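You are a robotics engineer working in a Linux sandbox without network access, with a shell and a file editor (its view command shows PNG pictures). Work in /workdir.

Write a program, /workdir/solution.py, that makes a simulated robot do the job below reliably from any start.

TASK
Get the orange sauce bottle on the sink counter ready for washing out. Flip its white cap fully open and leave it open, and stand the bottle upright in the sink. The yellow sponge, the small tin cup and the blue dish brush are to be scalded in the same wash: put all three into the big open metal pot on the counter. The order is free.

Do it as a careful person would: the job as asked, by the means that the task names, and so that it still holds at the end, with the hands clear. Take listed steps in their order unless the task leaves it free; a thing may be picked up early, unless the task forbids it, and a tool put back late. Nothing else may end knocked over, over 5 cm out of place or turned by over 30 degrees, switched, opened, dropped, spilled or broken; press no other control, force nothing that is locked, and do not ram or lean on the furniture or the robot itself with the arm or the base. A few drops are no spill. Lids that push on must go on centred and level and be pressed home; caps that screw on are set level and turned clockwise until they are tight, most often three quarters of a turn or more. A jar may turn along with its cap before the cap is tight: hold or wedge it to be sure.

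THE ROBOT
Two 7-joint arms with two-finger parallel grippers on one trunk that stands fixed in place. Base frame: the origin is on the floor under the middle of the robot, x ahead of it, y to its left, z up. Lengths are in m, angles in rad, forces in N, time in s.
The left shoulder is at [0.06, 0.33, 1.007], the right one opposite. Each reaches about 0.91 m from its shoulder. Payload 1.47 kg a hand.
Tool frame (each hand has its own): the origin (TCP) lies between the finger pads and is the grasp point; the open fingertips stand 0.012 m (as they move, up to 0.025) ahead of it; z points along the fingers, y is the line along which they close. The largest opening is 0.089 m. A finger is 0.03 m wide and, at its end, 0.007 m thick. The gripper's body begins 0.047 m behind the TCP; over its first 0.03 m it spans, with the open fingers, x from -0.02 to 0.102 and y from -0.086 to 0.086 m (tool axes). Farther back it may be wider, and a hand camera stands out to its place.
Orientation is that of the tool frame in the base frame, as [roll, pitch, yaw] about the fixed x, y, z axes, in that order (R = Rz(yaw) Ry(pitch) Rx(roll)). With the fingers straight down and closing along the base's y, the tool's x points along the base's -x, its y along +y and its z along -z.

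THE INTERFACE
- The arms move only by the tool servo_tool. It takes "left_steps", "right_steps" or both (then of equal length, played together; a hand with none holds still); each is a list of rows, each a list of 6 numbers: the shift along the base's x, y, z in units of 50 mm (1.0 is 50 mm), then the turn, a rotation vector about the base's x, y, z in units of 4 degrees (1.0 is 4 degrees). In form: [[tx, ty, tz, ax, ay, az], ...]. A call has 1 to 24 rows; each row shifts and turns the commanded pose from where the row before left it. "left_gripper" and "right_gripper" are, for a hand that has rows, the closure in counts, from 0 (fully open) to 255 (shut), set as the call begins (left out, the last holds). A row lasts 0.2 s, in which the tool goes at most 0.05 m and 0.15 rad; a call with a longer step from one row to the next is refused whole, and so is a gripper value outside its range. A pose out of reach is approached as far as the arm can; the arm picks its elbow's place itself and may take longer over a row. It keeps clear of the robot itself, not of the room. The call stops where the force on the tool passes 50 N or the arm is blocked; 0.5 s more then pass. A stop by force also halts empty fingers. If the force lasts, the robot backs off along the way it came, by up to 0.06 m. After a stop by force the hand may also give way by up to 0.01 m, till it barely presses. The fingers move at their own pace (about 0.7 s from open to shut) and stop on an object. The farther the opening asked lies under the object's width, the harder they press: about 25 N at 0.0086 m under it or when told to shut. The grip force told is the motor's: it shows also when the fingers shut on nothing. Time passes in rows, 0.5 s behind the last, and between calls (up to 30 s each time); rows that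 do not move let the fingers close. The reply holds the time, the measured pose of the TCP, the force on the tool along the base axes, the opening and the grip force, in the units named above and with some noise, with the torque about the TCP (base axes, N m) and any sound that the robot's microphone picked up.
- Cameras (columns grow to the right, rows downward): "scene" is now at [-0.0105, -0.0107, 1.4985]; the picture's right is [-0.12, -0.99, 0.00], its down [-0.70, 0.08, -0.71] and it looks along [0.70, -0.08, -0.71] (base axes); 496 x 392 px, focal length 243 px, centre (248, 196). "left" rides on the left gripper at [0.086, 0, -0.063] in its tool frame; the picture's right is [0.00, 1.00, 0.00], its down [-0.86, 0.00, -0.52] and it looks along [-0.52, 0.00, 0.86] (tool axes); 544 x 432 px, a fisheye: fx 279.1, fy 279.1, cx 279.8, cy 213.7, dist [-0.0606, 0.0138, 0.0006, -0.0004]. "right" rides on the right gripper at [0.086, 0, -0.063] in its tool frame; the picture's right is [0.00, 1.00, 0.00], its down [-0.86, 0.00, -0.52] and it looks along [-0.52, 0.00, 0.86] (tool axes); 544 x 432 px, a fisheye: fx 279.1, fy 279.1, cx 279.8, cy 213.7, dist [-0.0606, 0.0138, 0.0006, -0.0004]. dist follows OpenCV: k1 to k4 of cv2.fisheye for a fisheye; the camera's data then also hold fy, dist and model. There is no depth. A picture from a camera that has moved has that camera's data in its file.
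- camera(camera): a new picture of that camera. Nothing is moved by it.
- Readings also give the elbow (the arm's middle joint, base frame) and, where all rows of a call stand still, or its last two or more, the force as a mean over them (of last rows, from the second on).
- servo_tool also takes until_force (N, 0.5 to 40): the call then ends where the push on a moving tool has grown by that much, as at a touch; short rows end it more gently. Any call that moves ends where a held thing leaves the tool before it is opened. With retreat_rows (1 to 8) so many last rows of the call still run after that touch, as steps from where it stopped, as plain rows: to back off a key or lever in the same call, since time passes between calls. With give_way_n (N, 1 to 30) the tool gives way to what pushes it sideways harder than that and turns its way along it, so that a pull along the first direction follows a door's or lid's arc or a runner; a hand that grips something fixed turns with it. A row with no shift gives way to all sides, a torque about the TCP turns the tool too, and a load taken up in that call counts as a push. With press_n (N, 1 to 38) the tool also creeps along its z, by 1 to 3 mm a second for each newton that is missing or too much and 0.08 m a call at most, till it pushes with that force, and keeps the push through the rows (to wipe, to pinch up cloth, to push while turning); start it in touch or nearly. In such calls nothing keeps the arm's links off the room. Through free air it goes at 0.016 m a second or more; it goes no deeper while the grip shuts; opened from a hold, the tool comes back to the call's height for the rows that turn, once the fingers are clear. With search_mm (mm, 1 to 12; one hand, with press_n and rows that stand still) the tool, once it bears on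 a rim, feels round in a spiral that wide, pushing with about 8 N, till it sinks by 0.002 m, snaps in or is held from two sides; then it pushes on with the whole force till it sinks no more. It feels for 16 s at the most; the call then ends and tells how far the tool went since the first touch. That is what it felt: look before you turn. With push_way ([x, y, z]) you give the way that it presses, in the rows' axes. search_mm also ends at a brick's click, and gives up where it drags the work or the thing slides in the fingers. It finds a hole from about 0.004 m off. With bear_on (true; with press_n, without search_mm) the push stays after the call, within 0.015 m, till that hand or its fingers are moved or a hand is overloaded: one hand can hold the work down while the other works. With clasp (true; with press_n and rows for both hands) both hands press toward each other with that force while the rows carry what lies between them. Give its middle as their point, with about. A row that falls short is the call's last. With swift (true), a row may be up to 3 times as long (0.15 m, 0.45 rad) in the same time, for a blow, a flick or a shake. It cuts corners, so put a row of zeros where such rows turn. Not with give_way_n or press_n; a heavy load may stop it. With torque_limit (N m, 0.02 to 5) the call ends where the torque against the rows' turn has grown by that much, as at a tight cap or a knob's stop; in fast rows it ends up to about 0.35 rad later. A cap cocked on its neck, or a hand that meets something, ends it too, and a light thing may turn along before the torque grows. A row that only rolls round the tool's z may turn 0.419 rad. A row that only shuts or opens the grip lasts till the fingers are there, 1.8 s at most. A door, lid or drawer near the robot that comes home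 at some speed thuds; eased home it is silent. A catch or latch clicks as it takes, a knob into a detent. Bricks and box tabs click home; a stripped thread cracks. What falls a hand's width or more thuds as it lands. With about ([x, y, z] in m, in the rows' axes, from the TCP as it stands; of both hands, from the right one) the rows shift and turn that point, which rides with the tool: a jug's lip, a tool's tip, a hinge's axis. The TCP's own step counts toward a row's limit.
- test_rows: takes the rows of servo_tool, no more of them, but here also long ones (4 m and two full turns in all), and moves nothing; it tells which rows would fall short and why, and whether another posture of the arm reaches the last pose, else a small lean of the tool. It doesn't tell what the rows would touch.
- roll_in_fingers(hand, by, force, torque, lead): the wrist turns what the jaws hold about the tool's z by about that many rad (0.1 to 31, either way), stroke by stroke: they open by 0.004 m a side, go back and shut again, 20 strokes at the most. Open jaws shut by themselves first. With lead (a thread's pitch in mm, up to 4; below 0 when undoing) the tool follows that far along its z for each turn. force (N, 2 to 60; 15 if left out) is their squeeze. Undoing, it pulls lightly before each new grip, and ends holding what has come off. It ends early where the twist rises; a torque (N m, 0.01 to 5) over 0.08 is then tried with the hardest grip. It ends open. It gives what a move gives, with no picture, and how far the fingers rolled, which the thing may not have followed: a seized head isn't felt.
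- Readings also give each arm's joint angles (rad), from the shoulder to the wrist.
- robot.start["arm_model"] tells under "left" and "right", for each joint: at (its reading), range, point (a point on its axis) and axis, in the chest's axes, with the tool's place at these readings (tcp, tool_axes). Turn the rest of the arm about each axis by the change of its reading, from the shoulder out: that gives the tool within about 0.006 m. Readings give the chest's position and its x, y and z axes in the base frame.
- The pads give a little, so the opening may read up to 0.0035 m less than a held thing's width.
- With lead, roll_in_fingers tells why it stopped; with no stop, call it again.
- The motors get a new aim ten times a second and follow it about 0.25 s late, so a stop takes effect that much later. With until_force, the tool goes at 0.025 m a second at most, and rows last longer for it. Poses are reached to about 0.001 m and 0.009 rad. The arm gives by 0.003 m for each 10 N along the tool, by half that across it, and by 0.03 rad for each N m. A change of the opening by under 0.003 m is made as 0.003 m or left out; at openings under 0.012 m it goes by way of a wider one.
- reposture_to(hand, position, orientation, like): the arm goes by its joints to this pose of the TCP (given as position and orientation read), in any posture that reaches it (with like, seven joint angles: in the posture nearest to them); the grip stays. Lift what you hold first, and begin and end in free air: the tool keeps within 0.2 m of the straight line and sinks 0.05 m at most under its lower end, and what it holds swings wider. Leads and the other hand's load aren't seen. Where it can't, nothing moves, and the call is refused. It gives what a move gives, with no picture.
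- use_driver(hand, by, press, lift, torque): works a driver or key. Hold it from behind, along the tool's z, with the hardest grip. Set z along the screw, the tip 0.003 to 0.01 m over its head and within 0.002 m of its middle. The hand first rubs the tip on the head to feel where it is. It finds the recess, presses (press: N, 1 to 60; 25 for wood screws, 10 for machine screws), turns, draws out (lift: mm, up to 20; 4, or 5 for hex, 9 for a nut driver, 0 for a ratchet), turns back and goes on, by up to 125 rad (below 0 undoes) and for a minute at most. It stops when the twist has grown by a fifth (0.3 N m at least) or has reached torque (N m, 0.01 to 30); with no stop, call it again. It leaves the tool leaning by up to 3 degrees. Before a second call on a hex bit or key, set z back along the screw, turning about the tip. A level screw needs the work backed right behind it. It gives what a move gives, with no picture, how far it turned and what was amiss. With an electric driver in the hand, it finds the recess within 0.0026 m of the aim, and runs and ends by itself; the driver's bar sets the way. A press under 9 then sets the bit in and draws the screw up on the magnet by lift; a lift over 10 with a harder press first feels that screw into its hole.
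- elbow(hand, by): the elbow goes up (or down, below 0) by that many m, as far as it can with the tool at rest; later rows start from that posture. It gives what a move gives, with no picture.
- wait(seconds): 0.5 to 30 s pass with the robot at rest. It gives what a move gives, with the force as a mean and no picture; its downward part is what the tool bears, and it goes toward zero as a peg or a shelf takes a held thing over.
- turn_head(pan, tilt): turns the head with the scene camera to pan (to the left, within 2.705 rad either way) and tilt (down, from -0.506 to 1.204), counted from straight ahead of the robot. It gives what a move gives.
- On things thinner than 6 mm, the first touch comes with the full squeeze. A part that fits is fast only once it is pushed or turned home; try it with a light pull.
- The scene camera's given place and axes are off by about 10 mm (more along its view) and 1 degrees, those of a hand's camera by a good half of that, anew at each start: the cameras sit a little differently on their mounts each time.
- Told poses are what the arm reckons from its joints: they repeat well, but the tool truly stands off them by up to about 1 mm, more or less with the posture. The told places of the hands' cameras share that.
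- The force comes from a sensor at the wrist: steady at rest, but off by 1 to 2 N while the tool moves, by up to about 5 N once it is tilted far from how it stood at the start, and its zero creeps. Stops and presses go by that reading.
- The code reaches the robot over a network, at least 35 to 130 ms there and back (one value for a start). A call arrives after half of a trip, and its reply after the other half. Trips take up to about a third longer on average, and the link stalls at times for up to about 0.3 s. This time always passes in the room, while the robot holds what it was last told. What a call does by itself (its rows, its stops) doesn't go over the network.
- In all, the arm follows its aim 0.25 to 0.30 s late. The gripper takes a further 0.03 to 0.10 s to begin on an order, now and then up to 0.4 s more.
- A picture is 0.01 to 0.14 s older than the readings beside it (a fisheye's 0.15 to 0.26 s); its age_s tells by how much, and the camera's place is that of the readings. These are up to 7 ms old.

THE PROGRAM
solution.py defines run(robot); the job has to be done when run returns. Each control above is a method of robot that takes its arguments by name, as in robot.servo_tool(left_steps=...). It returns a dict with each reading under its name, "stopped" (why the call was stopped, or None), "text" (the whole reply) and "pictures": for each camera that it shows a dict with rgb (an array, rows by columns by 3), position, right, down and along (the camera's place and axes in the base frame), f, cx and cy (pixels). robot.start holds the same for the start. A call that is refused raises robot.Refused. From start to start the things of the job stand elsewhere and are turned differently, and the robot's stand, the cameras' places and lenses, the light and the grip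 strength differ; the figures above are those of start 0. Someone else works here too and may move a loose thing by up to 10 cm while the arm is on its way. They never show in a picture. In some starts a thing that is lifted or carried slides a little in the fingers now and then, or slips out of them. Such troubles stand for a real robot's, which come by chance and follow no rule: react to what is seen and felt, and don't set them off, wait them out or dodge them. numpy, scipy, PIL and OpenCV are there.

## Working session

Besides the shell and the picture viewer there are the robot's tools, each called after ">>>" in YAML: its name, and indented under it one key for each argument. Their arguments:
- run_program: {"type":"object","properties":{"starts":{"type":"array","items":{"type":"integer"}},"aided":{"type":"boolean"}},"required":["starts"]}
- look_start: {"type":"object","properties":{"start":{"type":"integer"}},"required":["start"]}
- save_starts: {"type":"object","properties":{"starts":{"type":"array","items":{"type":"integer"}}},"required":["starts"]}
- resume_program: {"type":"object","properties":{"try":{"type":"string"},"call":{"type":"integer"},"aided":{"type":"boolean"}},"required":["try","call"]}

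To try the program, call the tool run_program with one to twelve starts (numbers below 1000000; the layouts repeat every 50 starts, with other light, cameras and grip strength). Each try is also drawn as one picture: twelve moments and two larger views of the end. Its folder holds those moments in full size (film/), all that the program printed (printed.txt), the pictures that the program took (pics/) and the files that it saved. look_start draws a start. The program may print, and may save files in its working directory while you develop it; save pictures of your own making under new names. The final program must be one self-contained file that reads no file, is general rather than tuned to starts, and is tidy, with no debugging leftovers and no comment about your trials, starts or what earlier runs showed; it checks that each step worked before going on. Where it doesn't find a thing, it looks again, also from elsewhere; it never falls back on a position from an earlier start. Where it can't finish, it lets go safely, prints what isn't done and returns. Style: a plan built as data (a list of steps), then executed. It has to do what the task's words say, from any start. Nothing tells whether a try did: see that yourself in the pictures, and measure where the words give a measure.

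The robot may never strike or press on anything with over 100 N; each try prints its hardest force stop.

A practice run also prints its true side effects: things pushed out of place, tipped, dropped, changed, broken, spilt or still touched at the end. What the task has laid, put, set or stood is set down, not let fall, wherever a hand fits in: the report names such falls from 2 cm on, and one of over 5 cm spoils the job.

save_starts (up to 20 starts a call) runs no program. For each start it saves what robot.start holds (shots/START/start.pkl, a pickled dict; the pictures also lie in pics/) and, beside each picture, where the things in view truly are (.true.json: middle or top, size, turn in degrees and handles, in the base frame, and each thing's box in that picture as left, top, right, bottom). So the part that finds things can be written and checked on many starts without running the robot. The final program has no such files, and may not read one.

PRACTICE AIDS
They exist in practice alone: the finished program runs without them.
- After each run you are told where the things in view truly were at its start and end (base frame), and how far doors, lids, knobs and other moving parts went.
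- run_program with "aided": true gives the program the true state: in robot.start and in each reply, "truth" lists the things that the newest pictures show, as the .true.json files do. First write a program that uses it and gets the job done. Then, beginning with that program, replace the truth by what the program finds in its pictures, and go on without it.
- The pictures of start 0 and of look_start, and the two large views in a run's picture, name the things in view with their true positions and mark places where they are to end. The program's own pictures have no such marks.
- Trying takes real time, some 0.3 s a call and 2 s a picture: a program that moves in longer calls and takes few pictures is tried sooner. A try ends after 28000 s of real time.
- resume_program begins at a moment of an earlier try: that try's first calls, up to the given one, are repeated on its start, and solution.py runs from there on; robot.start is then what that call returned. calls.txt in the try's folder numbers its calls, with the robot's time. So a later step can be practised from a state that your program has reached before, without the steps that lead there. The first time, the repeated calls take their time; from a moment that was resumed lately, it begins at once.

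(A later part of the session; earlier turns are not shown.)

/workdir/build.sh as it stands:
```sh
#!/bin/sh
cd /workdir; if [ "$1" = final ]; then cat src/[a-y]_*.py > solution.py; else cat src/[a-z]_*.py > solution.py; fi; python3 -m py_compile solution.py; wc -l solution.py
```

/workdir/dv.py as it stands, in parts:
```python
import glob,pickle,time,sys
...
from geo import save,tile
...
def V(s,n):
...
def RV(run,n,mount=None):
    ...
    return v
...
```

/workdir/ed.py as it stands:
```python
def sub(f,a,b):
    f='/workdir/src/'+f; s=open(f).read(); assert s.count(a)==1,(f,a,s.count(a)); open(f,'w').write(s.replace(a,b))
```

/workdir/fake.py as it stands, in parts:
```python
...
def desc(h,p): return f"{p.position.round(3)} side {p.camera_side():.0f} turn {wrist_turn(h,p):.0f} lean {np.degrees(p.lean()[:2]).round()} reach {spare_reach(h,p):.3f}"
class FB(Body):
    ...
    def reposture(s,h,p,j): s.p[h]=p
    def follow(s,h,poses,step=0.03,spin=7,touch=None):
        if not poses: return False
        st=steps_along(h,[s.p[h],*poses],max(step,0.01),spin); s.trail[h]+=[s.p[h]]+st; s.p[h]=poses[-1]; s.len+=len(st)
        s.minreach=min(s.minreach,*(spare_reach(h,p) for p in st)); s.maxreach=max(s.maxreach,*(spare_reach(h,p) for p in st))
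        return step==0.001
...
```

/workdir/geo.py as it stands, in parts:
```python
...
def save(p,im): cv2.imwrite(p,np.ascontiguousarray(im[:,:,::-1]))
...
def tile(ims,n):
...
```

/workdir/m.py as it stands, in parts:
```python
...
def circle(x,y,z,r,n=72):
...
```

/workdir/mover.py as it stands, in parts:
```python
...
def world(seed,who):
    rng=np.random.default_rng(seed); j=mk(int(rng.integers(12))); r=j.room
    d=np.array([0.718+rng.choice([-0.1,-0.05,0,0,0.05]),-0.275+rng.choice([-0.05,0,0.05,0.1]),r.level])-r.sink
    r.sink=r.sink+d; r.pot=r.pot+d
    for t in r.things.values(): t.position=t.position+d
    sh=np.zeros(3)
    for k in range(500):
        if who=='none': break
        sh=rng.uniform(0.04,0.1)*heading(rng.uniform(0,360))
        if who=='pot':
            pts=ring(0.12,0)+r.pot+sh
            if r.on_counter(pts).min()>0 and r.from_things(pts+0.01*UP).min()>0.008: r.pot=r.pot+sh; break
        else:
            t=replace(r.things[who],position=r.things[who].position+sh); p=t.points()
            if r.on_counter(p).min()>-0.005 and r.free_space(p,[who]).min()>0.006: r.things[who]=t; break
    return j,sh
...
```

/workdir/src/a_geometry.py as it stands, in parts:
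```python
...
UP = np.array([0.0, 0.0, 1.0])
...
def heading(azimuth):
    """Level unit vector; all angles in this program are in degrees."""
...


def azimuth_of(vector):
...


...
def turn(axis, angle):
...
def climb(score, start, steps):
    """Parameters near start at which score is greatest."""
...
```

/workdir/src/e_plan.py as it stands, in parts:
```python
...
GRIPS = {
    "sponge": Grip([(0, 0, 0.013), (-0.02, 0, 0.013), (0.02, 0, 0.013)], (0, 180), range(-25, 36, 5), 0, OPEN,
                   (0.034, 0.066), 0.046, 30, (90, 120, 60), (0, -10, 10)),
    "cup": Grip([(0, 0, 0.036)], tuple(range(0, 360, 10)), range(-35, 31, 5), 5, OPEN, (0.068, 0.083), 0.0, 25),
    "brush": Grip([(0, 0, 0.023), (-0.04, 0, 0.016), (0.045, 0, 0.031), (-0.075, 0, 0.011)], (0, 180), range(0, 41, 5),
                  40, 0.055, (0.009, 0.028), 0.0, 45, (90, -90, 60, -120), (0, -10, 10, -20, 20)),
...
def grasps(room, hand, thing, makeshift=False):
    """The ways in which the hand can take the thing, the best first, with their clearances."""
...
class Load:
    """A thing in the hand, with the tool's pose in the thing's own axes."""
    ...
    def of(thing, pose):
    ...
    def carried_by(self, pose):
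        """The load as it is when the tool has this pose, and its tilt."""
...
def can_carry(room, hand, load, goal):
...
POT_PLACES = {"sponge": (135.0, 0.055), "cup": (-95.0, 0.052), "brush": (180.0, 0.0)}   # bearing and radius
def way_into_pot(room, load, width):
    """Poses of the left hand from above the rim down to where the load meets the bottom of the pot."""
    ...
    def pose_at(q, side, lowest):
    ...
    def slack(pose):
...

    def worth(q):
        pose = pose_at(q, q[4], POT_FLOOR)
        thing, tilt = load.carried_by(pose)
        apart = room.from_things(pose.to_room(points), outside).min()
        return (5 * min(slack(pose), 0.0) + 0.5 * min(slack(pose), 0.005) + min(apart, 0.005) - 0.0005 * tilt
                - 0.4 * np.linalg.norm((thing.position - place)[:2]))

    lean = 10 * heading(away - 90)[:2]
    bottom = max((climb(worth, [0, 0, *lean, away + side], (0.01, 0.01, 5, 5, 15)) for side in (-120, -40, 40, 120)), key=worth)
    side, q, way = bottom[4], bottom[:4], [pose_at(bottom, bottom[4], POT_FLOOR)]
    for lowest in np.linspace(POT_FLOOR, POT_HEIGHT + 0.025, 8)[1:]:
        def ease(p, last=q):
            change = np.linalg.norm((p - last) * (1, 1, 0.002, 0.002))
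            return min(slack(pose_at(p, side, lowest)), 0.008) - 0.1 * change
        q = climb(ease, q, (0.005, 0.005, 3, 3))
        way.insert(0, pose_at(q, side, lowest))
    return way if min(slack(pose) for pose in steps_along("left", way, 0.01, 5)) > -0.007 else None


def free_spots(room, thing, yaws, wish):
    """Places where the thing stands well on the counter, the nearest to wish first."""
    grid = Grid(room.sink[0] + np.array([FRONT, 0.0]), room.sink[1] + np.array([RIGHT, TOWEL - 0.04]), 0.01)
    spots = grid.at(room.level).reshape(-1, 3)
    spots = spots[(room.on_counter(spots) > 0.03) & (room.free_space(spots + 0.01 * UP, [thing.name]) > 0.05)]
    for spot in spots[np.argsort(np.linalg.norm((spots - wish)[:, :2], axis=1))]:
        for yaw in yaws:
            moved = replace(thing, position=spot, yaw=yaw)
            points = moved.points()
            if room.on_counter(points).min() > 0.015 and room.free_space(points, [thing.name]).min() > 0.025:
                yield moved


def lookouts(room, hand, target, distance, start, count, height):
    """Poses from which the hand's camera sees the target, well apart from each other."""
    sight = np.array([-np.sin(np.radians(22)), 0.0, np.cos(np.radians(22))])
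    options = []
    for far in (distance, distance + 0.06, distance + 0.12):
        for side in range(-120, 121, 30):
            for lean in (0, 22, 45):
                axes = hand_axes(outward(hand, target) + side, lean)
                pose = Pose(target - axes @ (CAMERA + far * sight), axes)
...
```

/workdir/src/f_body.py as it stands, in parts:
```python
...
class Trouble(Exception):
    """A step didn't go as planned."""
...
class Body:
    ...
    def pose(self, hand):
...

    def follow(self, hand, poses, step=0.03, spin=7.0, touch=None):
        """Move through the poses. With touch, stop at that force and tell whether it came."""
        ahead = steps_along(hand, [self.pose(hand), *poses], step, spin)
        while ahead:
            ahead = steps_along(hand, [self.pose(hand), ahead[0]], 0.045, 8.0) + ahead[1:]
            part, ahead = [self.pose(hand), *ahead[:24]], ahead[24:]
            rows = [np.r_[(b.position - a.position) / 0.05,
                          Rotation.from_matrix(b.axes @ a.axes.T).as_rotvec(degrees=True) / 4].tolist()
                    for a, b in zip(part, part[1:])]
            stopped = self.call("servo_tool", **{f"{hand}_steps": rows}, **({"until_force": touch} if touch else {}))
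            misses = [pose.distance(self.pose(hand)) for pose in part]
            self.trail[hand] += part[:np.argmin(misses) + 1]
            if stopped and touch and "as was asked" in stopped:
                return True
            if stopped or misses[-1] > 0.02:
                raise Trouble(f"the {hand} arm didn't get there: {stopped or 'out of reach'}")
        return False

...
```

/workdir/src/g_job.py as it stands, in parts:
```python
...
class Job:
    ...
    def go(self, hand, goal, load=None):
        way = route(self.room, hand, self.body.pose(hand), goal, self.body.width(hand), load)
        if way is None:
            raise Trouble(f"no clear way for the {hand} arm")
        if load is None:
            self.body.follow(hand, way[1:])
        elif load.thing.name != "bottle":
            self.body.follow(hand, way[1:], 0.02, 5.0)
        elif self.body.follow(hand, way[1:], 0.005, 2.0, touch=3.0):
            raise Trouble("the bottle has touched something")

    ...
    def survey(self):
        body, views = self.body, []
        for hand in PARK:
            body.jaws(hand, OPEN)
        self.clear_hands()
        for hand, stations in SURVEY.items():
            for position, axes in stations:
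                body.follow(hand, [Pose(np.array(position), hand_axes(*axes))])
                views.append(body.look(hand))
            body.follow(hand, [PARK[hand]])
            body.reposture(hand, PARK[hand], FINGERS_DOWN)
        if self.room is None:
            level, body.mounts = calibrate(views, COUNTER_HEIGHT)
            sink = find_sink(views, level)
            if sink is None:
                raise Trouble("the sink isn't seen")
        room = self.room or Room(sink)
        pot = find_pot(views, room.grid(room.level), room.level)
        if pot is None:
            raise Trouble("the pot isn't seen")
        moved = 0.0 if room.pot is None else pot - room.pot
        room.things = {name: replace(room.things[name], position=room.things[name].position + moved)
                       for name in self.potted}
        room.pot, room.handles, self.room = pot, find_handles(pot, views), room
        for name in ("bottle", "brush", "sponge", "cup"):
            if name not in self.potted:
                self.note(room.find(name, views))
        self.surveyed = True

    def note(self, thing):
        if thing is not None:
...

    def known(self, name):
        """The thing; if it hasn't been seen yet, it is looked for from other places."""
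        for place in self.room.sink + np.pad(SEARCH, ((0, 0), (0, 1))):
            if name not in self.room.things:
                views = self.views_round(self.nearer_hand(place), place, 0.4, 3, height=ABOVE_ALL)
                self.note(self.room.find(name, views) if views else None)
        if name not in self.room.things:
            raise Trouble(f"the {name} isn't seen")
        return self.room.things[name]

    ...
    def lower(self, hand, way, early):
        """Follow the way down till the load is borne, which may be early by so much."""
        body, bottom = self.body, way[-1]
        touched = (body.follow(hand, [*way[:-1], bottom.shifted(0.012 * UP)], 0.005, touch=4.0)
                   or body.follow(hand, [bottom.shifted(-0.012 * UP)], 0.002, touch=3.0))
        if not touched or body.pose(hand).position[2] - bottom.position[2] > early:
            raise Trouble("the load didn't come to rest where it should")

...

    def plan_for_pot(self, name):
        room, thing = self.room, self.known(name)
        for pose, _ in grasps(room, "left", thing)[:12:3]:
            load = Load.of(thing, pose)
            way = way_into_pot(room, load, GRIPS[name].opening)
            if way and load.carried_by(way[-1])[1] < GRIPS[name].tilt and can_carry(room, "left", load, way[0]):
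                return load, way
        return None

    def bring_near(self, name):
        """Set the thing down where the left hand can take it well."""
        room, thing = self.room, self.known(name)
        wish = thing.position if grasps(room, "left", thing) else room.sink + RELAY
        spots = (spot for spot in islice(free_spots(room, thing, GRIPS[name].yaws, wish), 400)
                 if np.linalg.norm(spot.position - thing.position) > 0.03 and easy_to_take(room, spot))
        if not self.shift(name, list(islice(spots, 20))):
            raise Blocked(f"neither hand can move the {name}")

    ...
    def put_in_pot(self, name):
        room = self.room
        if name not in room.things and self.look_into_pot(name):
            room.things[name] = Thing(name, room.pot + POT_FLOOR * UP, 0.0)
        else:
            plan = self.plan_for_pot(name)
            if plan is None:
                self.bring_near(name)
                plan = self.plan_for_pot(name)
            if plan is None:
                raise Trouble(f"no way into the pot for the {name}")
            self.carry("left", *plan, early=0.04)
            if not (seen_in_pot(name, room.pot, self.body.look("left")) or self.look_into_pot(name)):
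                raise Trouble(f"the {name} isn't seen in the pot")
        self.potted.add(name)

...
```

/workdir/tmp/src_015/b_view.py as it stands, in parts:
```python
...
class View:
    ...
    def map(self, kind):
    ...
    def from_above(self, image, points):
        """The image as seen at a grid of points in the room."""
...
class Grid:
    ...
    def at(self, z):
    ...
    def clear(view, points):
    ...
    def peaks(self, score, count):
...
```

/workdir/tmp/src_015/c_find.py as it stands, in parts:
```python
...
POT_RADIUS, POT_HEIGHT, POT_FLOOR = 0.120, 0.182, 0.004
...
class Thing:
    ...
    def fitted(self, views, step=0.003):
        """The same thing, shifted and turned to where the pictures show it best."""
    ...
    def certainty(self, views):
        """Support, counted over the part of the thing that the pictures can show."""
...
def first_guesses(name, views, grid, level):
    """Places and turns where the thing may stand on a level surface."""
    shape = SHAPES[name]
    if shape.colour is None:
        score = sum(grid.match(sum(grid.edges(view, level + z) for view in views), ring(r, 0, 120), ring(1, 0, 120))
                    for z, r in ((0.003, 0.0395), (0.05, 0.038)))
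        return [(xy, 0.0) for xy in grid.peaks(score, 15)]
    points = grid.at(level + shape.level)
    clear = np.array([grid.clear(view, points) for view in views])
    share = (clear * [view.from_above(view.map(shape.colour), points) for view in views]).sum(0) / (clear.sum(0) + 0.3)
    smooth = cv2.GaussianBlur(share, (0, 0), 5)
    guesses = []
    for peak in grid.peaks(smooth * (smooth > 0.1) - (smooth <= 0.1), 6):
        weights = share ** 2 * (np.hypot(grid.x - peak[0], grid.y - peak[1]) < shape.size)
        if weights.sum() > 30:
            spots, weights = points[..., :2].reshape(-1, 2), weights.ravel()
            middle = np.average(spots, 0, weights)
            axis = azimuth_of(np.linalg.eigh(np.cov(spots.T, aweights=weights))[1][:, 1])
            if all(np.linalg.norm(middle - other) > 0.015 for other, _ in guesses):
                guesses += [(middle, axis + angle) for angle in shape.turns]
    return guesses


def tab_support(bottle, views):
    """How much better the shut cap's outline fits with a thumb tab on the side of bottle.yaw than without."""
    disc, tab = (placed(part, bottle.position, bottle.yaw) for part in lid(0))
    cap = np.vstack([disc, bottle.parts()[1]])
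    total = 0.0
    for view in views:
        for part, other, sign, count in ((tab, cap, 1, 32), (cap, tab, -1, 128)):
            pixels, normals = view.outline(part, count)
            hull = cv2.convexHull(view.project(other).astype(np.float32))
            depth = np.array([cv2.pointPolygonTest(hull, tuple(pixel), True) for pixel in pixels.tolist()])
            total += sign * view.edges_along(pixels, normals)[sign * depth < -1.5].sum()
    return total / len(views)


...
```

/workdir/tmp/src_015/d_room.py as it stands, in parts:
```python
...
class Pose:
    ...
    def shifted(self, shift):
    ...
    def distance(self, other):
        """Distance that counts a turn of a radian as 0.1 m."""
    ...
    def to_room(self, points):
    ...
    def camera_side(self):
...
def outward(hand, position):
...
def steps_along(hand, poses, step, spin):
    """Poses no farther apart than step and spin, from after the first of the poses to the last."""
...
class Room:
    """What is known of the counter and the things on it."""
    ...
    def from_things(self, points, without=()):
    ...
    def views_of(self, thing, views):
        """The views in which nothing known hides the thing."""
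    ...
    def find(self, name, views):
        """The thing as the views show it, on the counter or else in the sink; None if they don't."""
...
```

```bash
cd /workdir && python3 - <<'E'
from dv import *
m={'left':np.array([5.8,2.9,11,-4.9,-0.2,-2.8])/1000,'right':np.array([-9.2,5.3,2.8,-0.9,7.5,-5.4])/1000}
vs=[RV('020_start15',n,m) for n in range(1,10)]
room=Room(np.array([0.716,-0.222,0.8314])); room.pot=room.sink+[0.0091,0.3574,0]; room.handles=130
for xy,yaw in first_guesses('bottle',vs,room.grid(room.level),room.level)[:8]:
    th=Thing('bottle',np.r_[xy,room.level],yaw); sh=room.views_of(th,vs); f=th.fitted(sh,0.005) if sh else th
    print(xy,round(yaw),len(sh),f.position,round(f.yaw),round(f.certainty(sh),2) if sh else 0)
grid=room.grid(room.level); ims=[]
for z in (0.145,0.10):
    points=grid.at(room.level+z); clear=np.array([grid.clear(v,points) for v in vs])
    share=(clear*[v.from_above(v.map('orange'),points) for v in vs]).sum(0)/(clear.sum(0)+0.3)
    im=cv2.cvtColor((share*255).astype(np.uint8),cv2.COLOR_GRAY2RGB); cv2.circle(im,(int((0.2491-grid.y[0,0])/0.002),int((0.5001-grid.x[0,0])/0.002)),2,(0,255,0),-1); ims.append(im)
save('tmp/a.png',tile(ims,2))
E
```

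```text
[0.4967 0.2701] 90 2 [0.5024 0.2811 0.8314] 81 0.08
[0.4967 0.2701] 135 3 [0.4933 0.2802 0.8314] 135 0.09
[0.4967 0.2701] 180 3 [0.5017 0.2818 0.8314] 170 0.23
[0.4967 0.2701] 225 3 [0.4901 0.2697 0.8314] -131 0.17
[0.8802 0.6145] 66 1 [0.8807 0.6185 0.8314] 69 0.11
[0.8802 0.6145] 111 1 [0.8864 0.6113 0.8314] 110 0.15
[0.8802 0.6145] 156 1 [0.883  0.6163 0.8314] 157 0.14
[0.8802 0.6145] 201 1 [0.8864 0.6255 0.8314] -152 0.15
```

View /workdir/tmp/a.png

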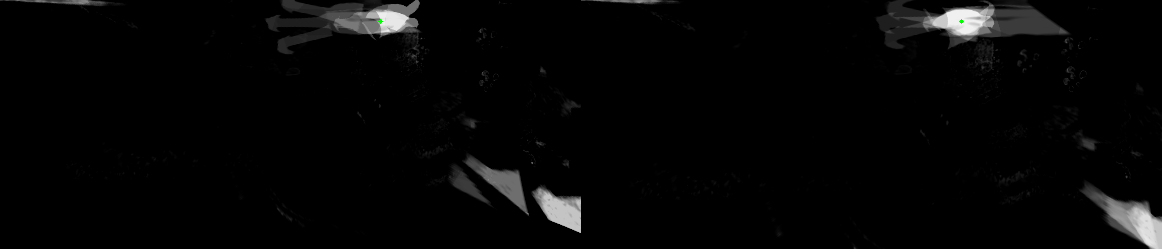

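```bash
cd /workdir && python3 - <<'E'
from ed import sub
s=open('src/c_find.py').read()
a=s.index('    points = grid.at(level + shape.level)\n'); b=s.index('def tab_support')
s=s[:a]+'''    guesses = []
    for points in (grid.at(level + shape.level), grid.at(level + 0.7 * shape.level)):
        clear = np.array([grid.clear(view, points) for view in views])
        seen = np.array([view.from_above(view.map(shape.colour), points) for view in views])
        share = (clear * seen).sum(0) / (clear.sum(0) + 0.3)
        smooth = cv2.GaussianBlur(share, (0, 0), 5)
        for peak in grid.peaks(smooth * (smooth > 0.1) - (smooth <= 0.1), 6):
            weights = share ** 2 * (np.hypot(grid.x - peak[0], grid.y - peak[1]) < shape.size)
            if weights.sum() > 30:
                spots, weights = points[..., :2].reshape(-1, 2), weights.ravel()
                middle = np.average(spots, 0, weights)
                axis = azimuth_of(np.linalg.eigh(np.cov(spots.T, aweights=weights))[1][:, 1])
                if all(np.linalg.norm(middle - other) > 0.008 for other, _ in guesses):
                    guesses += [(middle, axis + angle) for angle in shape.turns]
    return guesses


'''+s[b:]
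open('src/c_find.py','w').write(s)
sub('g_job.py','''                self.note(room.find(name, views))
        self.surveyed = True
''','''                self.note(room.find(name, views))
        self.search("bottle")
        self.surveyed = True
''')
sub('g_job.py','''    def known(self, name):
        """The thing; if it hasn't been seen yet, it is looked for from other places."""
''','''    def search(self, name):
        """Look for a thing from other places, if it hasn't been seen yet."""
''')
sub('g_job.py','''        if name not in self.room.things:
            raise Trouble(f"the {name} isn't seen")
''','''
    def known(self, name):
        self.search(name)
        if name not in self.room.things:
            raise Trouble(f"the {name} isn't seen")
''')
sub('f_body.py','''    def follow(self, hand, poses, step=0.03, spin=7.0, touch=None):
        """Move through the poses. With touch, stop at that force and tell whether it came."""
        ahead = steps_along(hand, [self.pose(hand), *poses], step, spin)
''','''    def follow(self, hand, poses, step=0.03, spin=7.0, touch=None, loaded=False):
        """Move through the poses. With touch, stop at that force and tell whether it came. A load that slides
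        in the fingers jerks like a touch, so with one a touch counts only if it comes twice in the same place."""
        ahead, stops = steps_along(hand, [self.pose(hand), *poses], step, spin), []
''')
sub('f_body.py','''            self.trail[hand] += part[:np.argmin(misses) + 1]
            if stopped and touch and "as was asked" in stopped:
                return True
            if stopped or misses[-1] > 0.02:
''','''            reached = np.argmin(misses) + 1
            self.trail[hand] += part[:reached]
            if stopped and touch and "as was asked" in stopped:
                stops.append(self.pose(hand))
                if not loaded or len(stops) > 2 or len(stops) == 2 and stops[0].distance(stops[1]) < 0.006:
                    return True
                ahead = part[reached:] + ahead
            elif stopped or misses[-1] > 0.02:
''')
sub('g_job.py','0.005, 2.0, touch=3.0):','0.005, 2.0, touch=3.0, loaded=True):')
sub('g_job.py','''        touched = (body.follow(hand, [*way[:-1], bottom.shifted(0.012 * UP)], 0.005, touch=4.0)
''','''        touched = (body.follow(hand, [*way[:-1], bottom.shifted(0.012 * UP)], 0.005, touch=3.0, loaded=True)
''')
s=open('fake.py').read().replace('spin=7,touch=None)','spin=7,touch=None,loaded=False)'); open('fake.py','w').write(s)
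E
cat > tmp/why.py <<'E'
from mover import *
for a,name,pre in (((4,'none'),'cup',['sponge']),((5,'none'),'cup',['sponge']),((5,'none'),'brush',['sponge','cup']),((14,'brush'),'brush',['sponge','cup'])):
    j,_=world(*a); r=j.room
    for n in pre:
        b,rad=POT_PLACES[n]; r.things[n]=Thing(n,r.pot+rad*heading(outward('left',r.pot)+b)+POT_FLOOR*UP,100)
    th=r.things[name]; G=grasps(r,'left',th); print(a,name,r.sink,len(G))
    for k in list(range(0,12,3))+list(range(12,len(G),max(1,len(G)//6))):
        if k>=len(G): break
        load=Load.of(th,G[k][0]); way=way_into_pot(r,load,GRIPS[name].opening)
        print('  ',k,desc('left',G[k][0]),round(G[k][1],3),way and (round(load.carried_by(way[-1])[1]),can_carry(r,'left',load,way[0])))
E
python3 tmp/why.py
```

```text
(4, 'none') cup [ 0.768  -0.175   0.8297] 38
   0 [0.742 0.369 0.871] side 120 turn 111 lean [-17. -10.] reach 0.057 0.022 (42, True)
   3 [0.743 0.369 0.871] side 90 turn 80 lean [-25.  -0.] reach 0.010 0.022 (1, True)
   6 [0.742 0.369 0.871] side 120 turn 110 lean [-22. -12.] reach 0.063 0.022 (1, True)
   9 [0.743 0.369 0.871] side 100 turn 91 lean [-20.  -3.] reach 0.028 0.019 (40, True)
   12 [0.743 0.37  0.87 ] side 100 turn 88 lean [-30.  -5.] reach 0.027 0.022 (3, True)
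   18 [0.742 0.369 0.87 ] side 120 turn 109 lean [-26. -15.] reach 0.068 0.021 (45, True)
   24 [0.742 0.368 0.871] side 140 turn 133 lean [-13. -15.] reach 0.082 0.016 (5, True)
   30 [0.743 0.367 0.871] side 100 turn 95 lean [-5. -1.] reach 0.024 0.006 (16, True)
   36 [0.741 0.369 0.87 ] side 140 turn 130 lean [-19. -23.] reach 0.102 0.008 (45, True)
(5, 'none') cup [ 0.768  -0.325   0.8297] 40
   0 [0.742 0.219 0.871] side 120 turn 125 lean [-17. -10.] reach 0.066 0.022 (43, True)
   3 [0.743 0.219 0.871] side 90 turn 92 lean [-25.  -0.] reach 0.025 0.022 (44, True)
   6 [0.742 0.219 0.871] side 120 turn 123 lean [-22. -12.] reach 0.075 0.022 (44, True)
   9 [0.743 0.219 0.871] side 100 turn 104 lean [-20.  -3.] reach 0.039 0.019 (26, True)
   12 [0.743 0.22  0.87 ] side 80 turn 81 lean [-30.   5.] reach 0.004 0.022 (48, True)
   18 [0.743 0.218 0.871] side 70 turn 77 lean [-9.  3.] reach 0.004 0.013 (33, True)
   24 [0.741 0.219 0.87 ] side 130 turn 133 lean [-23. -19.] reach 0.098 0.021 (46, True)
   30 [0.741 0.218 0.87 ] side -30 turn -24 lean [-15. -26.] reach 0.130 0.012 (43, True)
   36 [0.743 0.217 0.871] side 100 turn 108 lean [-5. -1.] reach 0.021 0.006 (31, True)
(5, 'none') brush [ 0.768  -0.325   0.8297] 13
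   0 [ 0.56  -0.057  0.864] side 90 turn 133 lean [25. -0.] reach 0.003 0.022 None
   3 [ 0.56  -0.056  0.865] side 90 turn 132 lean [20. -0.] reach 0.017 0.022 None
   6 [ 0.56  -0.055  0.865] side 90 turn 131 lean [15. -0.] reach 0.032 0.022 None
   9 [ 0.56  -0.051  0.866] side -90 turn -54 lean [-5.  0.] reach 0.091 0.022 None
   12 [ 0.56  -0.052  0.866] side 90 turn 127 lean [ 0. -0.] reach 0.077 0.022 None
(14, 'brush') brush [ 0.768  -0.225   0.8283] 8
   0 [ 0.613 -0.021  0.863] side 90 turn 127 lean [20. -0.] reach 0.002 0.022 None
   3 [ 0.613 -0.016  0.864] side -90 turn -59 lean [-5.  0.] reach 0.066 0.022 None
   6 [ 0.613 -0.017  0.864] side 90 turn 122 lean [ 0. -0.] reach 0.054 0.022 None
```

```bash
cd /workdir && python3 - <<'E'
from ed import sub
s=open('src/e_plan.py').read()
a=s.index('    def worth(q):\n        pose = pose_at'); b=s.index('def free_spots')
s=s[:a]+'''    def worth(q):
        pose = pose_at(q, q[4], POT_FLOOR)
        thing, tilt = load.carried_by(pose)
        apart = room.from_things(pose.to_room(points), outside).min()
        return (5 * min(slack(pose), 0.0) + 0.5 * min(slack(pose), 0.005) + min(apart, 0.005) - 0.0005 * tilt
                - 0.005 * max(0.0, tilt + 2 - GRIPS[name].tilt) - 0.4 * np.linalg.norm((thing.position - place)[:2]))

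    def way_up(bottom):
        side, q, way = bottom[4], bottom[:4], [pose_at(bottom, bottom[4], POT_FLOOR)]
        for lowest in np.linspace(POT_FLOOR, POT_HEIGHT + 0.025, 8)[1:]:
            def ease(p, last=q):
                change = np.linalg.norm((p - last) * (1, 1, 0.002, 0.002))
                return min(slack(pose_at(p, side, lowest)), 0.008) - 0.1 * change
            q = climb(ease, q, (0.005, 0.005, 3, 3))
            way.insert(0, pose_at(q, side, lowest))
        return way

    sides = away + np.array([-120, -40, 40, 120])
    upright = [turn(UP, side - load.grasp.camera_side()) @ np.degrees(load.grasp.lean()) for side in sides]
    bottoms = [climb(worth, [0, 0, *lean[:2], side], (0.01, 0.01, 5, 5, 15))
               for side, level in zip(sides, upright) for lean in (level, 10 * heading(away - 90))]
    for bottom in sorted(bottoms, key=worth, reverse=True)[:3]:
        pose = pose_at(bottom, bottom[4], POT_FLOOR)
        if slack(pose) > -0.007 and load.carried_by(pose)[1] < GRIPS[name].tilt:
            way = way_up(bottom)
            if min(slack(pose) for pose in steps_along("left", way, 0.01, 5)) > -0.007:
                return way
    return None


def plan_for_pot(room, thing):
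    """A grasp of the left hand and its way into the pot; None if there is none."""
    options = grasps(room, "left", thing)
    for pose, _ in options[:12:3] + options[12::8]:
        load = Load.of(thing, pose)
        way = way_into_pot(room, load, GRIPS[thing.name].opening)
        if way and can_carry(room, "left", load, way[0]):
            return load, way
    return None


'''+s[b:]
open('src/e_plan.py','w').write(s)
s=open('src/g_job.py').read()
a=s.index('    def plan_for_pot'); b=s.index('    def bring_near')
s=s[:a]+s[b:]
s=s.replace('self.plan_for_pot(name)','plan_for_pot(room, self.known(name))')
open('src/g_job.py','w').write(s)
E
sed -i 's/for k in list(range(0,12,3))+.*/for k in (0,3,6,9):/' tmp/why.py; time python3 tmp/why.py
```

```text
(4, 'none') cup [ 0.768  -0.175   0.8297] 38
   0 [0.742 0.369 0.871] side 120 turn 111 lean [-17. -10.] reach 0.057 0.022 (5, True)
   3 [0.743 0.369 0.871] side 90 turn 80 lean [-25.  -0.] reach 0.010 0.022 (2, True)
   6 [0.742 0.369 0.871] side 120 turn 110 lean [-22. -12.] reach 0.063 0.022 (2, True)
   9 [0.743 0.369 0.871] side 100 turn 91 lean [-20.  -3.] reach 0.028 0.019 (6, True)
(5, 'none') cup [ 0.768  -0.325   0.8297] 40
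   0 [0.742 0.219 0.871] side 120 turn 125 lean [-17. -10.] reach 0.066 0.022 (23, True)
   3 [0.743 0.219 0.871] side 90 turn 92 lean [-25.  -0.] reach 0.025 0.022 (23, True)
   6 [0.742 0.219 0.871] side 120 turn 123 lean [-22. -12.] reach 0.075 0.022 (23, True)
   9 [0.743 0.219 0.871] side 100 turn 104 lean [-20.  -3.] reach 0.039 0.019 (20, True)
(5, 'none') brush [ 0.768  -0.325   0.8297] 13
   0 [ 0.56  -0.057  0.864] side 90 turn 133 lean [25. -0.] reach 0.003 0.022 None
   3 [ 0.56  -0.056  0.865] side 90 turn 132 lean [20. -0.] reach 0.017 0.022 None
   6 [ 0.56  -0.055  0.865] side 90 turn 131 lean [15. -0.] reach 0.032 0.022 None
   9 [ 0.56  -0.051  0.866] side -90 turn -54 lean [-5.  0.] reach 0.091 0.022 None
(14, 'brush') brush [ 0.768  -0.225   0.8283] 8
   0 [ 0.613 -0.021  0.863] side 90 turn 127 lean [20. -0.] reach 0.002 0.022 None
   3 [ 0.613 -0.016  0.864] side -90 turn -59 lean [-5.  0.] reach 0.066 0.022 None
   6 [ 0.613 -0.017  0.864] side 90 turn 122 lean [ 0. -0.] reach 0.054 0.022 None
real	0m43.520s
user	0m42.124s
sys	0m0.064s
```

```bash
cd /workdir && ./build.sh && sed -i 's/rng.choice(\[-0.1,-0.05,0,0,0.05\])/rng.choice([-0.1,-0.05,0,0.05,0.05])/' mover.py && (timeout 5000 python3 mover.py 100 124 brush cup sponge bottle pot > tmp/mv2.txt 2>&1 &) ; sleep 1
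```

```text
1614 solution.py
```

>>> run_program:
  starts: [150,153,156,159,160,161,163,165,167,202,218,251]

```text
start 150: the program ran to its end; ended at 475 s after 256 calls; force stops 0; side effects: none; picture: runs/021_start150/film.png
truly, at the start (base frame, m): 
truly, at the end (base frame, m): burger sauce bottle flip lid middle [0.724, -0.268, 0.908], turned to 150.0 degrees (shut 0.0, open 150.0); burger sauce bottle middle [0.685, -0.274, 0.802], turned -82.0 degrees; stock pot middle [0.727, 0.085, 0.92], turned -50.0 degrees; dish brush middle [0.729, 0.082, 0.901], turned 8.0 degrees; printed tea towel middle [0.614, 0.45, 0.831], its own corners [[0.514, 0.292, 0.831], [0.522, 0.293, 0.833], [0.497, 0.59, 0.833], [0.497, 0.589, 0.831]], 52% lying open; tap spout middle [0.75, -0.488, 1.177], turned to 0.0 degrees (shut -45.0, open 45.0)
truly, parts that move: burger sauce bottle flip lid turns from 0 (shut) to 150 (open) degrees: -0 at the start, -0 to 150 on the way, 150 at the end; tap spout turns from -45 (shut) to 45 (open) degrees: 0 at the start, 0 to 0 on the way, 0 at the end; kitchen tap turns from 0 (shut) to 180 (open) degrees: -0 at the start, -0 to -0 on the way, -0 at the end
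survey 59 [ 0.72 -0.27] bo [-0.188  0.503] 92 br [-0.231  0.315] 85 sp [-0.187 -0.22 ] 56 cu [-0.029  0.54 ] 0
cap -90 0.0
cap -144 141.0
cap -171 135.0
real 1176 views 39

start 153: the program ran to its end; ended at 479 s after 256 calls; force stops 0; side effects: none; picture: runs/021_start153/film.png
truly, at the start (base frame, m): 
truly, at the end (base frame, m): burger sauce bottle flip lid middle [0.72, -0.215, 0.908], turned to 150.0 degrees (shut 0.0, open 150.0); burger sauce bottle middle [0.681, -0.223, 0.802], turned -78.0 degrees; stock pot middle [0.727, 0.135, 0.92], turned -50.0 degrees; printed tea towel middle [0.614, 0.5, 0.831], its own corners [[0.514, 0.342, 0.831], [0.522, 0.343, 0.833], [0.497, 0.64, 0.833], [0.497, 0.639, 0.831]], 52% lying open; tap spout middle [0.75, -0.438, 1.177], turned to 0.0 degrees (shut -45.0, open 45.0); kitchen tap middle [0.75, -0.412, 1.04], turned to -0.0 degrees (shut 0.0, open 180.0)
truly, parts that move: burger sauce bottle flip lid turns from 0 (shut) to 150 (open) degrees: -0 at the start, -0 to 150 on the way, 150 at the end; tap spout turns from -45 (shut) to 45 (open) degrees: 0 at the start, 0 to 0 on the way, 0 at the end; kitchen tap turns from 0 (shut) to 180 (open) degrees: -0 at the start, -0 to -0 on the way, -0 at the end
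survey 61 [ 0.72 -0.22] bo [-0.224  0.475] -174 br [-0.206  0.272] 90 sp [-0.186 -0.219] 61 cu [-0.027  0.541] 0
cap -175 0.0
cap -144 150.0
cap -169 147.0
real 1229 views 39

start 156: the program ran to its end; ended at 499 s after 254 calls; force stops 0; side effects: none; picture: runs/021_start156/film.png
truly, at the start (base frame, m): 
truly, at the end (base frame, m): burger sauce bottle flip lid middle [0.723, -0.318, 0.907], turned to 150.0 degrees (shut 0.0, open 150.0); burger sauce bottle middle [0.685, -0.328, 0.802], turned -75.0 degrees; stock pot middle [0.727, 0.035, 0.92], turned -50.0 degrees; dish brush middle [0.728, 0.035, 0.9], turned 9.0 degrees; printed tea towel middle [0.614, 0.4, 0.831], its own corners [[0.514, 0.242, 0.831], [0.522, 0.243, 0.833], [0.497, 0.54, 0.833], [0.497, 0.539, 0.831]], 52% lying open
truly, parts that move: burger sauce bottle flip lid turns from 0 (shut) to 150 (open) degrees: -0 at the start, -0 to 150 on the way, 150 at the end; kitchen tap turns from 0 (shut) to 180 (open) degrees: -0 at the start, -0 to -0 on the way, -0 at the end; tap spout turns from -45 (shut) to 45 (open) degrees: 0 at the start, 0 to 0 on the way, 0 at the end
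survey 61 [ 0.72 -0.33] bo [-0.223  0.487] 172 br [-0.206  0.273] 90 sp [-0.185 -0.219] -120 cu [-0.027  0.543] 0
cap -7 0.0
cap -140 153.0
cap -166 150.0
real 1244 views 39

start 159: the program ran to its end; ended at 513 s after 261 calls; force stops 0; side effects: none; picture: runs/021_start159/film.png
truly, at the start (base frame, m): 
truly, at the end (base frame, m): burger sauce bottle flip lid middle [0.671, -0.217, 0.908], turned to 150.0 degrees (shut 0.0, open 150.0); burger sauce bottle middle [0.633, -0.228, 0.802], turned -75.0 degrees; stock pot middle [0.677, 0.135, 0.92], turned -50.0 degrees; dish brush middle [0.682, 0.139, 0.901], turned -48.0 degrees; tap spout middle [0.7, -0.438, 1.177], turned to 0.0 degrees (shut -45.0, open 45.0); printed tea towel middle [0.564, 0.5, 0.831], its own corners [[0.464, 0.342, 0.831], [0.472, 0.343, 0.833], [0.447, 0.64, 0.833], [0.447, 0.639, 0.831]], 52% lying open; kitchen tap middle [0.7, -0.412, 1.04], turned to -0.0 degrees (shut 0.0, open 180.0)
truly, parts that move: burger sauce bottle flip lid turns from 0 (shut) to 150 (open) degrees: -0 at the start, -0 to 150 on the way, 150 at the end; tap spout turns from -45 (shut) to 45 (open) degrees: 0 at the start, 0 to 0 on the way, 0 at the end; kitchen tap turns from 0 (shut) to 180 (open) degrees: -0 at the start, -0 to -0 on the way, -0 at the end
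survey 61 [ 0.67 -0.23] bo [-0.229  0.486] -172 br [-0.208  0.273] 90 sp [-0.187 -0.217] 60 cu [-0.028  0.543] 0
cap 8 0.0
cap -137 138.0
cap -163 153.0
real 1272 views 39

start 160: the program ran to its end; ended at 497 s after 257 calls; force stops 0; side effects: none; picture: runs/021_start160/film.png
truly, at the start (base frame, m): 
truly, at the end (base frame, m): burger sauce bottle flip lid middle [0.72, -0.262, 0.907], turned to 150.0 degrees (shut 0.0, open 150.0); burger sauce bottle middle [0.682, -0.275, 0.802], turned -72.0 degrees; stock pot middle [0.727, 0.085, 0.92], turned -50.0 degrees; dish brush middle [0.729, 0.086, 0.899], turned 10.0 degrees; printed tea towel middle [0.614, 0.45, 0.831], its own corners [[0.514, 0.292, 0.831], [0.522, 0.293, 0.833], [0.497, 0.59, 0.833], [0.497, 0.589, 0.831]], 52% lying open; tap spout middle [0.75, -0.488, 1.177], turned to 0.0 degrees (shut -45.0, open 45.0)
truly, parts that move: burger sauce bottle flip lid turns from 0 (shut) to 150 (open) degrees: -0 at the start, -0 to 150 on the way, 150 at the end; tap spout turns from -45 (shut) to 45 (open) degrees: 0 at the start, 0 to 0 on the way, 0 at the end; kitchen tap turns from 0 (shut) to 180 (open) degrees: -0 at the start, -0 to -0 on the way, -0 at the end
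survey 62 [ 0.72 -0.27] bo [-0.188  0.505] -90 br [-0.216  0.319] 91 sp [-0.187 -0.215] 60 cu [-0.03   0.542] 0
cap -91 0.0
cap -142 150.0
cap -161 150.0
real 1241 views 39

start 161: the program ran to its end; ended at 497 s after 263 calls; force stops 0; side effects: none; picture: runs/021_start161/film.png
truly, at the start (base frame, m): 
truly, at the end (base frame, m): burger sauce bottle flip lid middle [0.723, -0.317, 0.908], turned to 150.0 degrees (shut 0.0, open 150.0); burger sauce bottle middle [0.684, -0.323, 0.802], turned -81.0 degrees; stock pot middle [0.727, 0.035, 0.92], turned -50.0 degrees; dish brush middle [0.727, 0.041, 0.901], turned 12.0 degrees; printed tea towel middle [0.614, 0.4, 0.831], its own corners [[0.514, 0.242, 0.831], [0.522, 0.243, 0.833], [0.497, 0.54, 0.833], [0.497, 0.539, 0.831]], 52% lying open
truly, parts that move: burger sauce bottle flip lid turns from 0 (shut) to 150 (open) degrees: -0 at the start, -0 to 150 on the way, 150 at the end; kitchen tap turns from 0 (shut) to 180 (open) degrees: -0 at the start, -0 to -0 on the way, -0 at the end; tap spout turns from -45 (shut) to 45 (open) degrees: 0 at the start, 0 to 0 on the way, 0 at the end
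survey 61 [ 0.72 -0.32] bo [-0.226  0.479] 168 br [-0.206  0.272] 90 sp [-0.185 -0.221] 60 cu [-0.027  0.542] 0
cap -11 0.0
cap -145 153.0
cap -170 153.0
real 1222 views 39

start 163: the program ran to its end; ended at 593 s after 319 calls; force stops 0; side effects: none; picture: runs/021_start163/film.png
truly, at the start (base frame, m): 
truly, at the end (base frame, m): burger sauce bottle flip lid middle [0.723, -0.215, 0.908], turned to 150.0 degrees (shut 0.0, open 150.0); burger sauce bottle middle [0.685, -0.225, 0.802], turned -74.0 degrees; stock pot middle [0.727, 0.135, 0.92], turned -50.0 degrees; dish brush middle [0.728, 0.138, 0.905], turned 18.0 degrees; printed tea towel middle [0.614, 0.5, 0.831], its own corners [[0.514, 0.342, 0.831], [0.522, 0.343, 0.833], [0.497, 0.64, 0.833], [0.497, 0.639, 0.831]], 52% lying open; tap spout middle [0.75, -0.438, 1.177], turned to 0.0 degrees (shut -45.0, open 45.0); kitchen tap middle [0.75, -0.412, 1.04], turned to -0.0 degrees (shut 0.0, open 180.0)
truly, parts that move: burger sauce bottle flip lid turns from 0 (shut) to 150 (open) degrees: -0 at the start, -0 to 150 on the way, 150 at the end; tap spout turns from -45 (shut) to 45 (open) degrees: 0 at the start, 0 to 0 on the way, 0 at the end; kitchen tap turns from 0 (shut) to 180 (open) degrees: -0 at the start, -0 to -0 on the way, -0 at the end
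survey 59 [ 0.72 -0.23] bo [-0.232  0.505] 166 br [-0.208  0.273] 90 sp [-0.187 -0.217] 61 cu [-0.031  0.542] 0
cap -14 0.0
Trouble in the step 'flip the cap fully open': the bottle has touched something
survey 358 [ 0.72 -0.23] bo [-0.235  0.505] 166
cap -15 0.0
cap -141 144.0
cap -164 156.0
real 1310 views 53

start 165: the program ran to its end; ended at 581 s after 304 calls; force stops 0; side effects: none; picture: runs/021_start165/film.png
truly, at the start (base frame, m): 
truly, at the end (base frame, m): burger sauce bottle flip lid middle [0.722, -0.215, 0.908], turned to 150.0 degrees (shut 0.0, open 150.0); burger sauce bottle middle [0.684, -0.225, 0.802], turned -75.0 degrees; stock pot middle [0.727, 0.135, 0.92], turned -50.0 degrees; printed tea towel middle [0.614, 0.5, 0.831], its own corners [[0.514, 0.342, 0.831], [0.522, 0.343, 0.833], [0.497, 0.64, 0.833], [0.497, 0.639, 0.831]], 52% lying open; tap spout middle [0.75, -0.438, 1.177], turned to 0.0 degrees (shut -45.0, open 45.0); kitchen tap middle [0.75, -0.412, 1.04], turned to -0.0 degrees (shut 0.0, open 180.0)
truly, parts that move: burger sauce bottle flip lid turns from 0 (shut) to 150 (open) degrees: -0 at the start, -0 to 150 on the way, 150 at the end; tap spout turns from -45 (shut) to 45 (open) degrees: 0 at the start, 0 to 0 on the way, 0 at the end; kitchen tap turns from 0 (shut) to 180 (open) degrees: -0 at the start, -0 to -0 on the way, -0 at the end
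survey 61 [ 0.72 -0.23] bo [-0.216  0.474] -179 br [-0.206  0.273] 90 sp [-0.185 -0.215] 60 cu [-0.027  0.543] 0
Trouble in the step 'put the brush into the pot': the brush isn't where it was
survey 285 [ 0.72 -0.23] bo [-0.216  0.474] -179 br [-0.225  0.204] 90
cap 2 0.0
cap -141 138.0
cap -165 150.0
real 1423 views 50

start 167: the program ran to its end; ended at 499 s after 264 calls; force stops 0; side effects: none; picture: runs/021_start167/film.png
truly, at the start (base frame, m): 
truly, at the end (base frame, m): burger sauce bottle flip lid middle [0.669, -0.317, 0.907], turned to 150.0 degrees (shut 0.0, open 150.0); burger sauce bottle middle [0.631, -0.326, 0.802], turned -78.0 degrees; stock pot middle [0.677, 0.035, 0.92], turned -50.0 degrees; dish brush middle [0.677, 0.037, 0.907], turned -128.0 degrees; printed tea towel middle [0.564, 0.4, 0.831], its own corners [[0.464, 0.242, 0.831], [0.472, 0.243, 0.833], [0.447, 0.54, 0.833], [0.447, 0.539, 0.831]], 52% lying open; tap spout middle [0.7, -0.538, 1.177], turned to 0.0 degrees (shut -45.0, open 45.0); kitchen tap middle [0.7, -0.512, 1.04], turned to -0.0 degrees (shut 0.0, open 180.0)
truly, parts that move: burger sauce bottle flip lid turns from 0 (shut) to 150 (open) degrees: -0 at the start, -0 to 150 on the way, 150 at the end; tap spout turns from -45 (shut) to 45 (open) degrees: 0 at the start, 0 to 0 on the way, 0 at the end; kitchen tap turns from 0 (shut) to 180 (open) degrees: -0 at the start, -0 to -0 on the way, -0 at the end
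survey 60 [ 0.67 -0.33] bo [-0.186  0.506] 90 br [-0.238  0.235] 89 sp [-0.187 -0.217] 60 cu [-0.027  0.544] 0
cap -90 0.0
cap -139 156.0
cap -167 156.0
real 1266 views 39

start 202: the program ran to its end; ended at 491 s after 260 calls; force stops 0; side effects: none; picture: runs/021_start202/film.png
truly, at the start (base frame, m): 
truly, at the end (base frame, m): burger sauce bottle flip lid middle [0.721, -0.311, 0.908], turned to 150.0 degrees (shut 0.0, open 150.0); burger sauce bottle middle [0.683, -0.322, 0.802], turned -73.0 degrees; stock pot middle [0.727, 0.035, 0.92], turned -50.0 degrees; dish brush middle [0.729, 0.035, 0.9], turned 9.0 degrees; printed tea towel middle [0.614, 0.4, 0.831], its own corners [[0.514, 0.242, 0.831], [0.522, 0.243, 0.833], [0.497, 0.54, 0.833], [0.497, 0.539, 0.831]], 52% lying open
truly, parts that move: burger sauce bottle flip lid turns from 0 (shut) to 150 (open) degrees: -0 at the start, -0 to 150 on the way, 150 at the end; kitchen tap turns from 0 (shut) to 180 (open) degrees: -0 at the start, -0 to -0 on the way, -0 at the end; tap spout turns from -45 (shut) to 45 (open) degrees: 0 at the start, 0 to 0 on the way, 0 at the end
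survey 62 [ 0.72 -0.32] bo [-0.222  0.512] -176 br [-0.207  0.271] 90 sp [-0.186 -0.22 ] 61 cu [-0.028  0.541] 0
cap 5 0.0
cap -139 156.0
cap -164 153.0
real 1220 views 39

start 218: the program ran to its end; ended at 574 s after 302 calls; force stops 0; side effects: none; picture: runs/021_start218/film.png
truly, at the start (base frame, m): 
truly, at the end (base frame, m): burger sauce bottle flip lid middle [0.671, -0.262, 0.908], turned to 150.0 degrees (shut 0.0, open 150.0); burger sauce bottle middle [0.633, -0.273, 0.802], turned -74.0 degrees; stock pot middle [0.677, 0.085, 0.92], turned -50.0 degrees; dish brush middle [0.677, 0.088, 0.907], turned -126.0 degrees; printed tea towel middle [0.564, 0.45, 0.831], its own corners [[0.464, 0.292, 0.831], [0.472, 0.293, 0.833], [0.447, 0.59, 0.833], [0.447, 0.589, 0.831]], 52% lying open; tap spout middle [0.7, -0.488, 1.177], turned to 0.0 degrees (shut -45.0, open 45.0); kitchen tap middle [0.7, -0.462, 1.04], turned to -0.0 degrees (shut 0.0, open 180.0)
truly, parts that move: burger sauce bottle flip lid turns from 0 (shut) to 150 (open) degrees: -0 at the start, -0 to 150 on the way, 150 at the end; tap spout turns from -45 (shut) to 45 (open) degrees: 0 at the start, 0 to 0 on the way, 0 at the end; kitchen tap turns from 0 (shut) to 180 (open) degrees: -0 at the start, -0 to -0 on the way, -0 at the end
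survey 60 [ 0.67 -0.28] bo [-0.186  0.505] 89 br [-0.221  0.228] 91 sp [-0.186 -0.219] 59 cu [-0.027  0.542] 0
Trouble in the step 'put the brush into the pot': the brush isn't where it was
survey 283 [ 0.67 -0.28] bo [-0.186  0.505] 88 br [-0.222  0.133] 91
cap -90 0.0
cap -140 153.0
cap -163 159.0
real 1367 views 50

start 251: the program ran to its end; ended at 567 s after 311 calls; force stops 0; side effects: none; picture: runs/021_start251/film.png
truly, at the start (base frame, m): 
truly, at the end (base frame, m): burger sauce bottle flip lid middle [0.771, -0.172, 0.908], turned to 150.0 degrees (shut 0.0, open 150.0); burger sauce bottle middle [0.732, -0.176, 0.802], turned -84.0 degrees; kitchen sink top [0.768, -0.175, 0.703], turned 0.0 degrees; kitchen sponge middle [0.746, 0.228, 0.848]; stock pot middle [0.777, 0.185, 0.92], turned -50.0 degrees; tin cup middle [0.768, 0.13, 0.861], turned -9.0 degrees; dish brush middle [0.778, 0.188, 0.899], turned 10.0 degrees
truly, parts that move: burger sauce bottle flip lid turns from 0 (shut) to 150 (open) degrees: -0 at the start, -0 to 150 on the way, 150 at the end; kitchen tap turns from 0 (shut) to 180 (open) degrees: -0 at the start, -0 to -0 on the way, -0 at the end; tap spout turns from -45 (shut) to 45 (open) degrees: 0 at the start, 0 to 0 on the way, 0 at the end
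survey 58 [ 0.77 -0.18] bo [-0.219  0.461] 172 br [-0.206  0.273] 90 sp [-0.187 -0.215] -118 cu [-0.027  0.544] 0
cap 174 0.0
cap -142 150.0
Trouble in the step 'stand the bottle in the sink': the bottle has touched something
survey 509 [ 0.77 -0.18] bo [-0.188  0.184] -143
cap -174 150.0
real 1321 views 50
```

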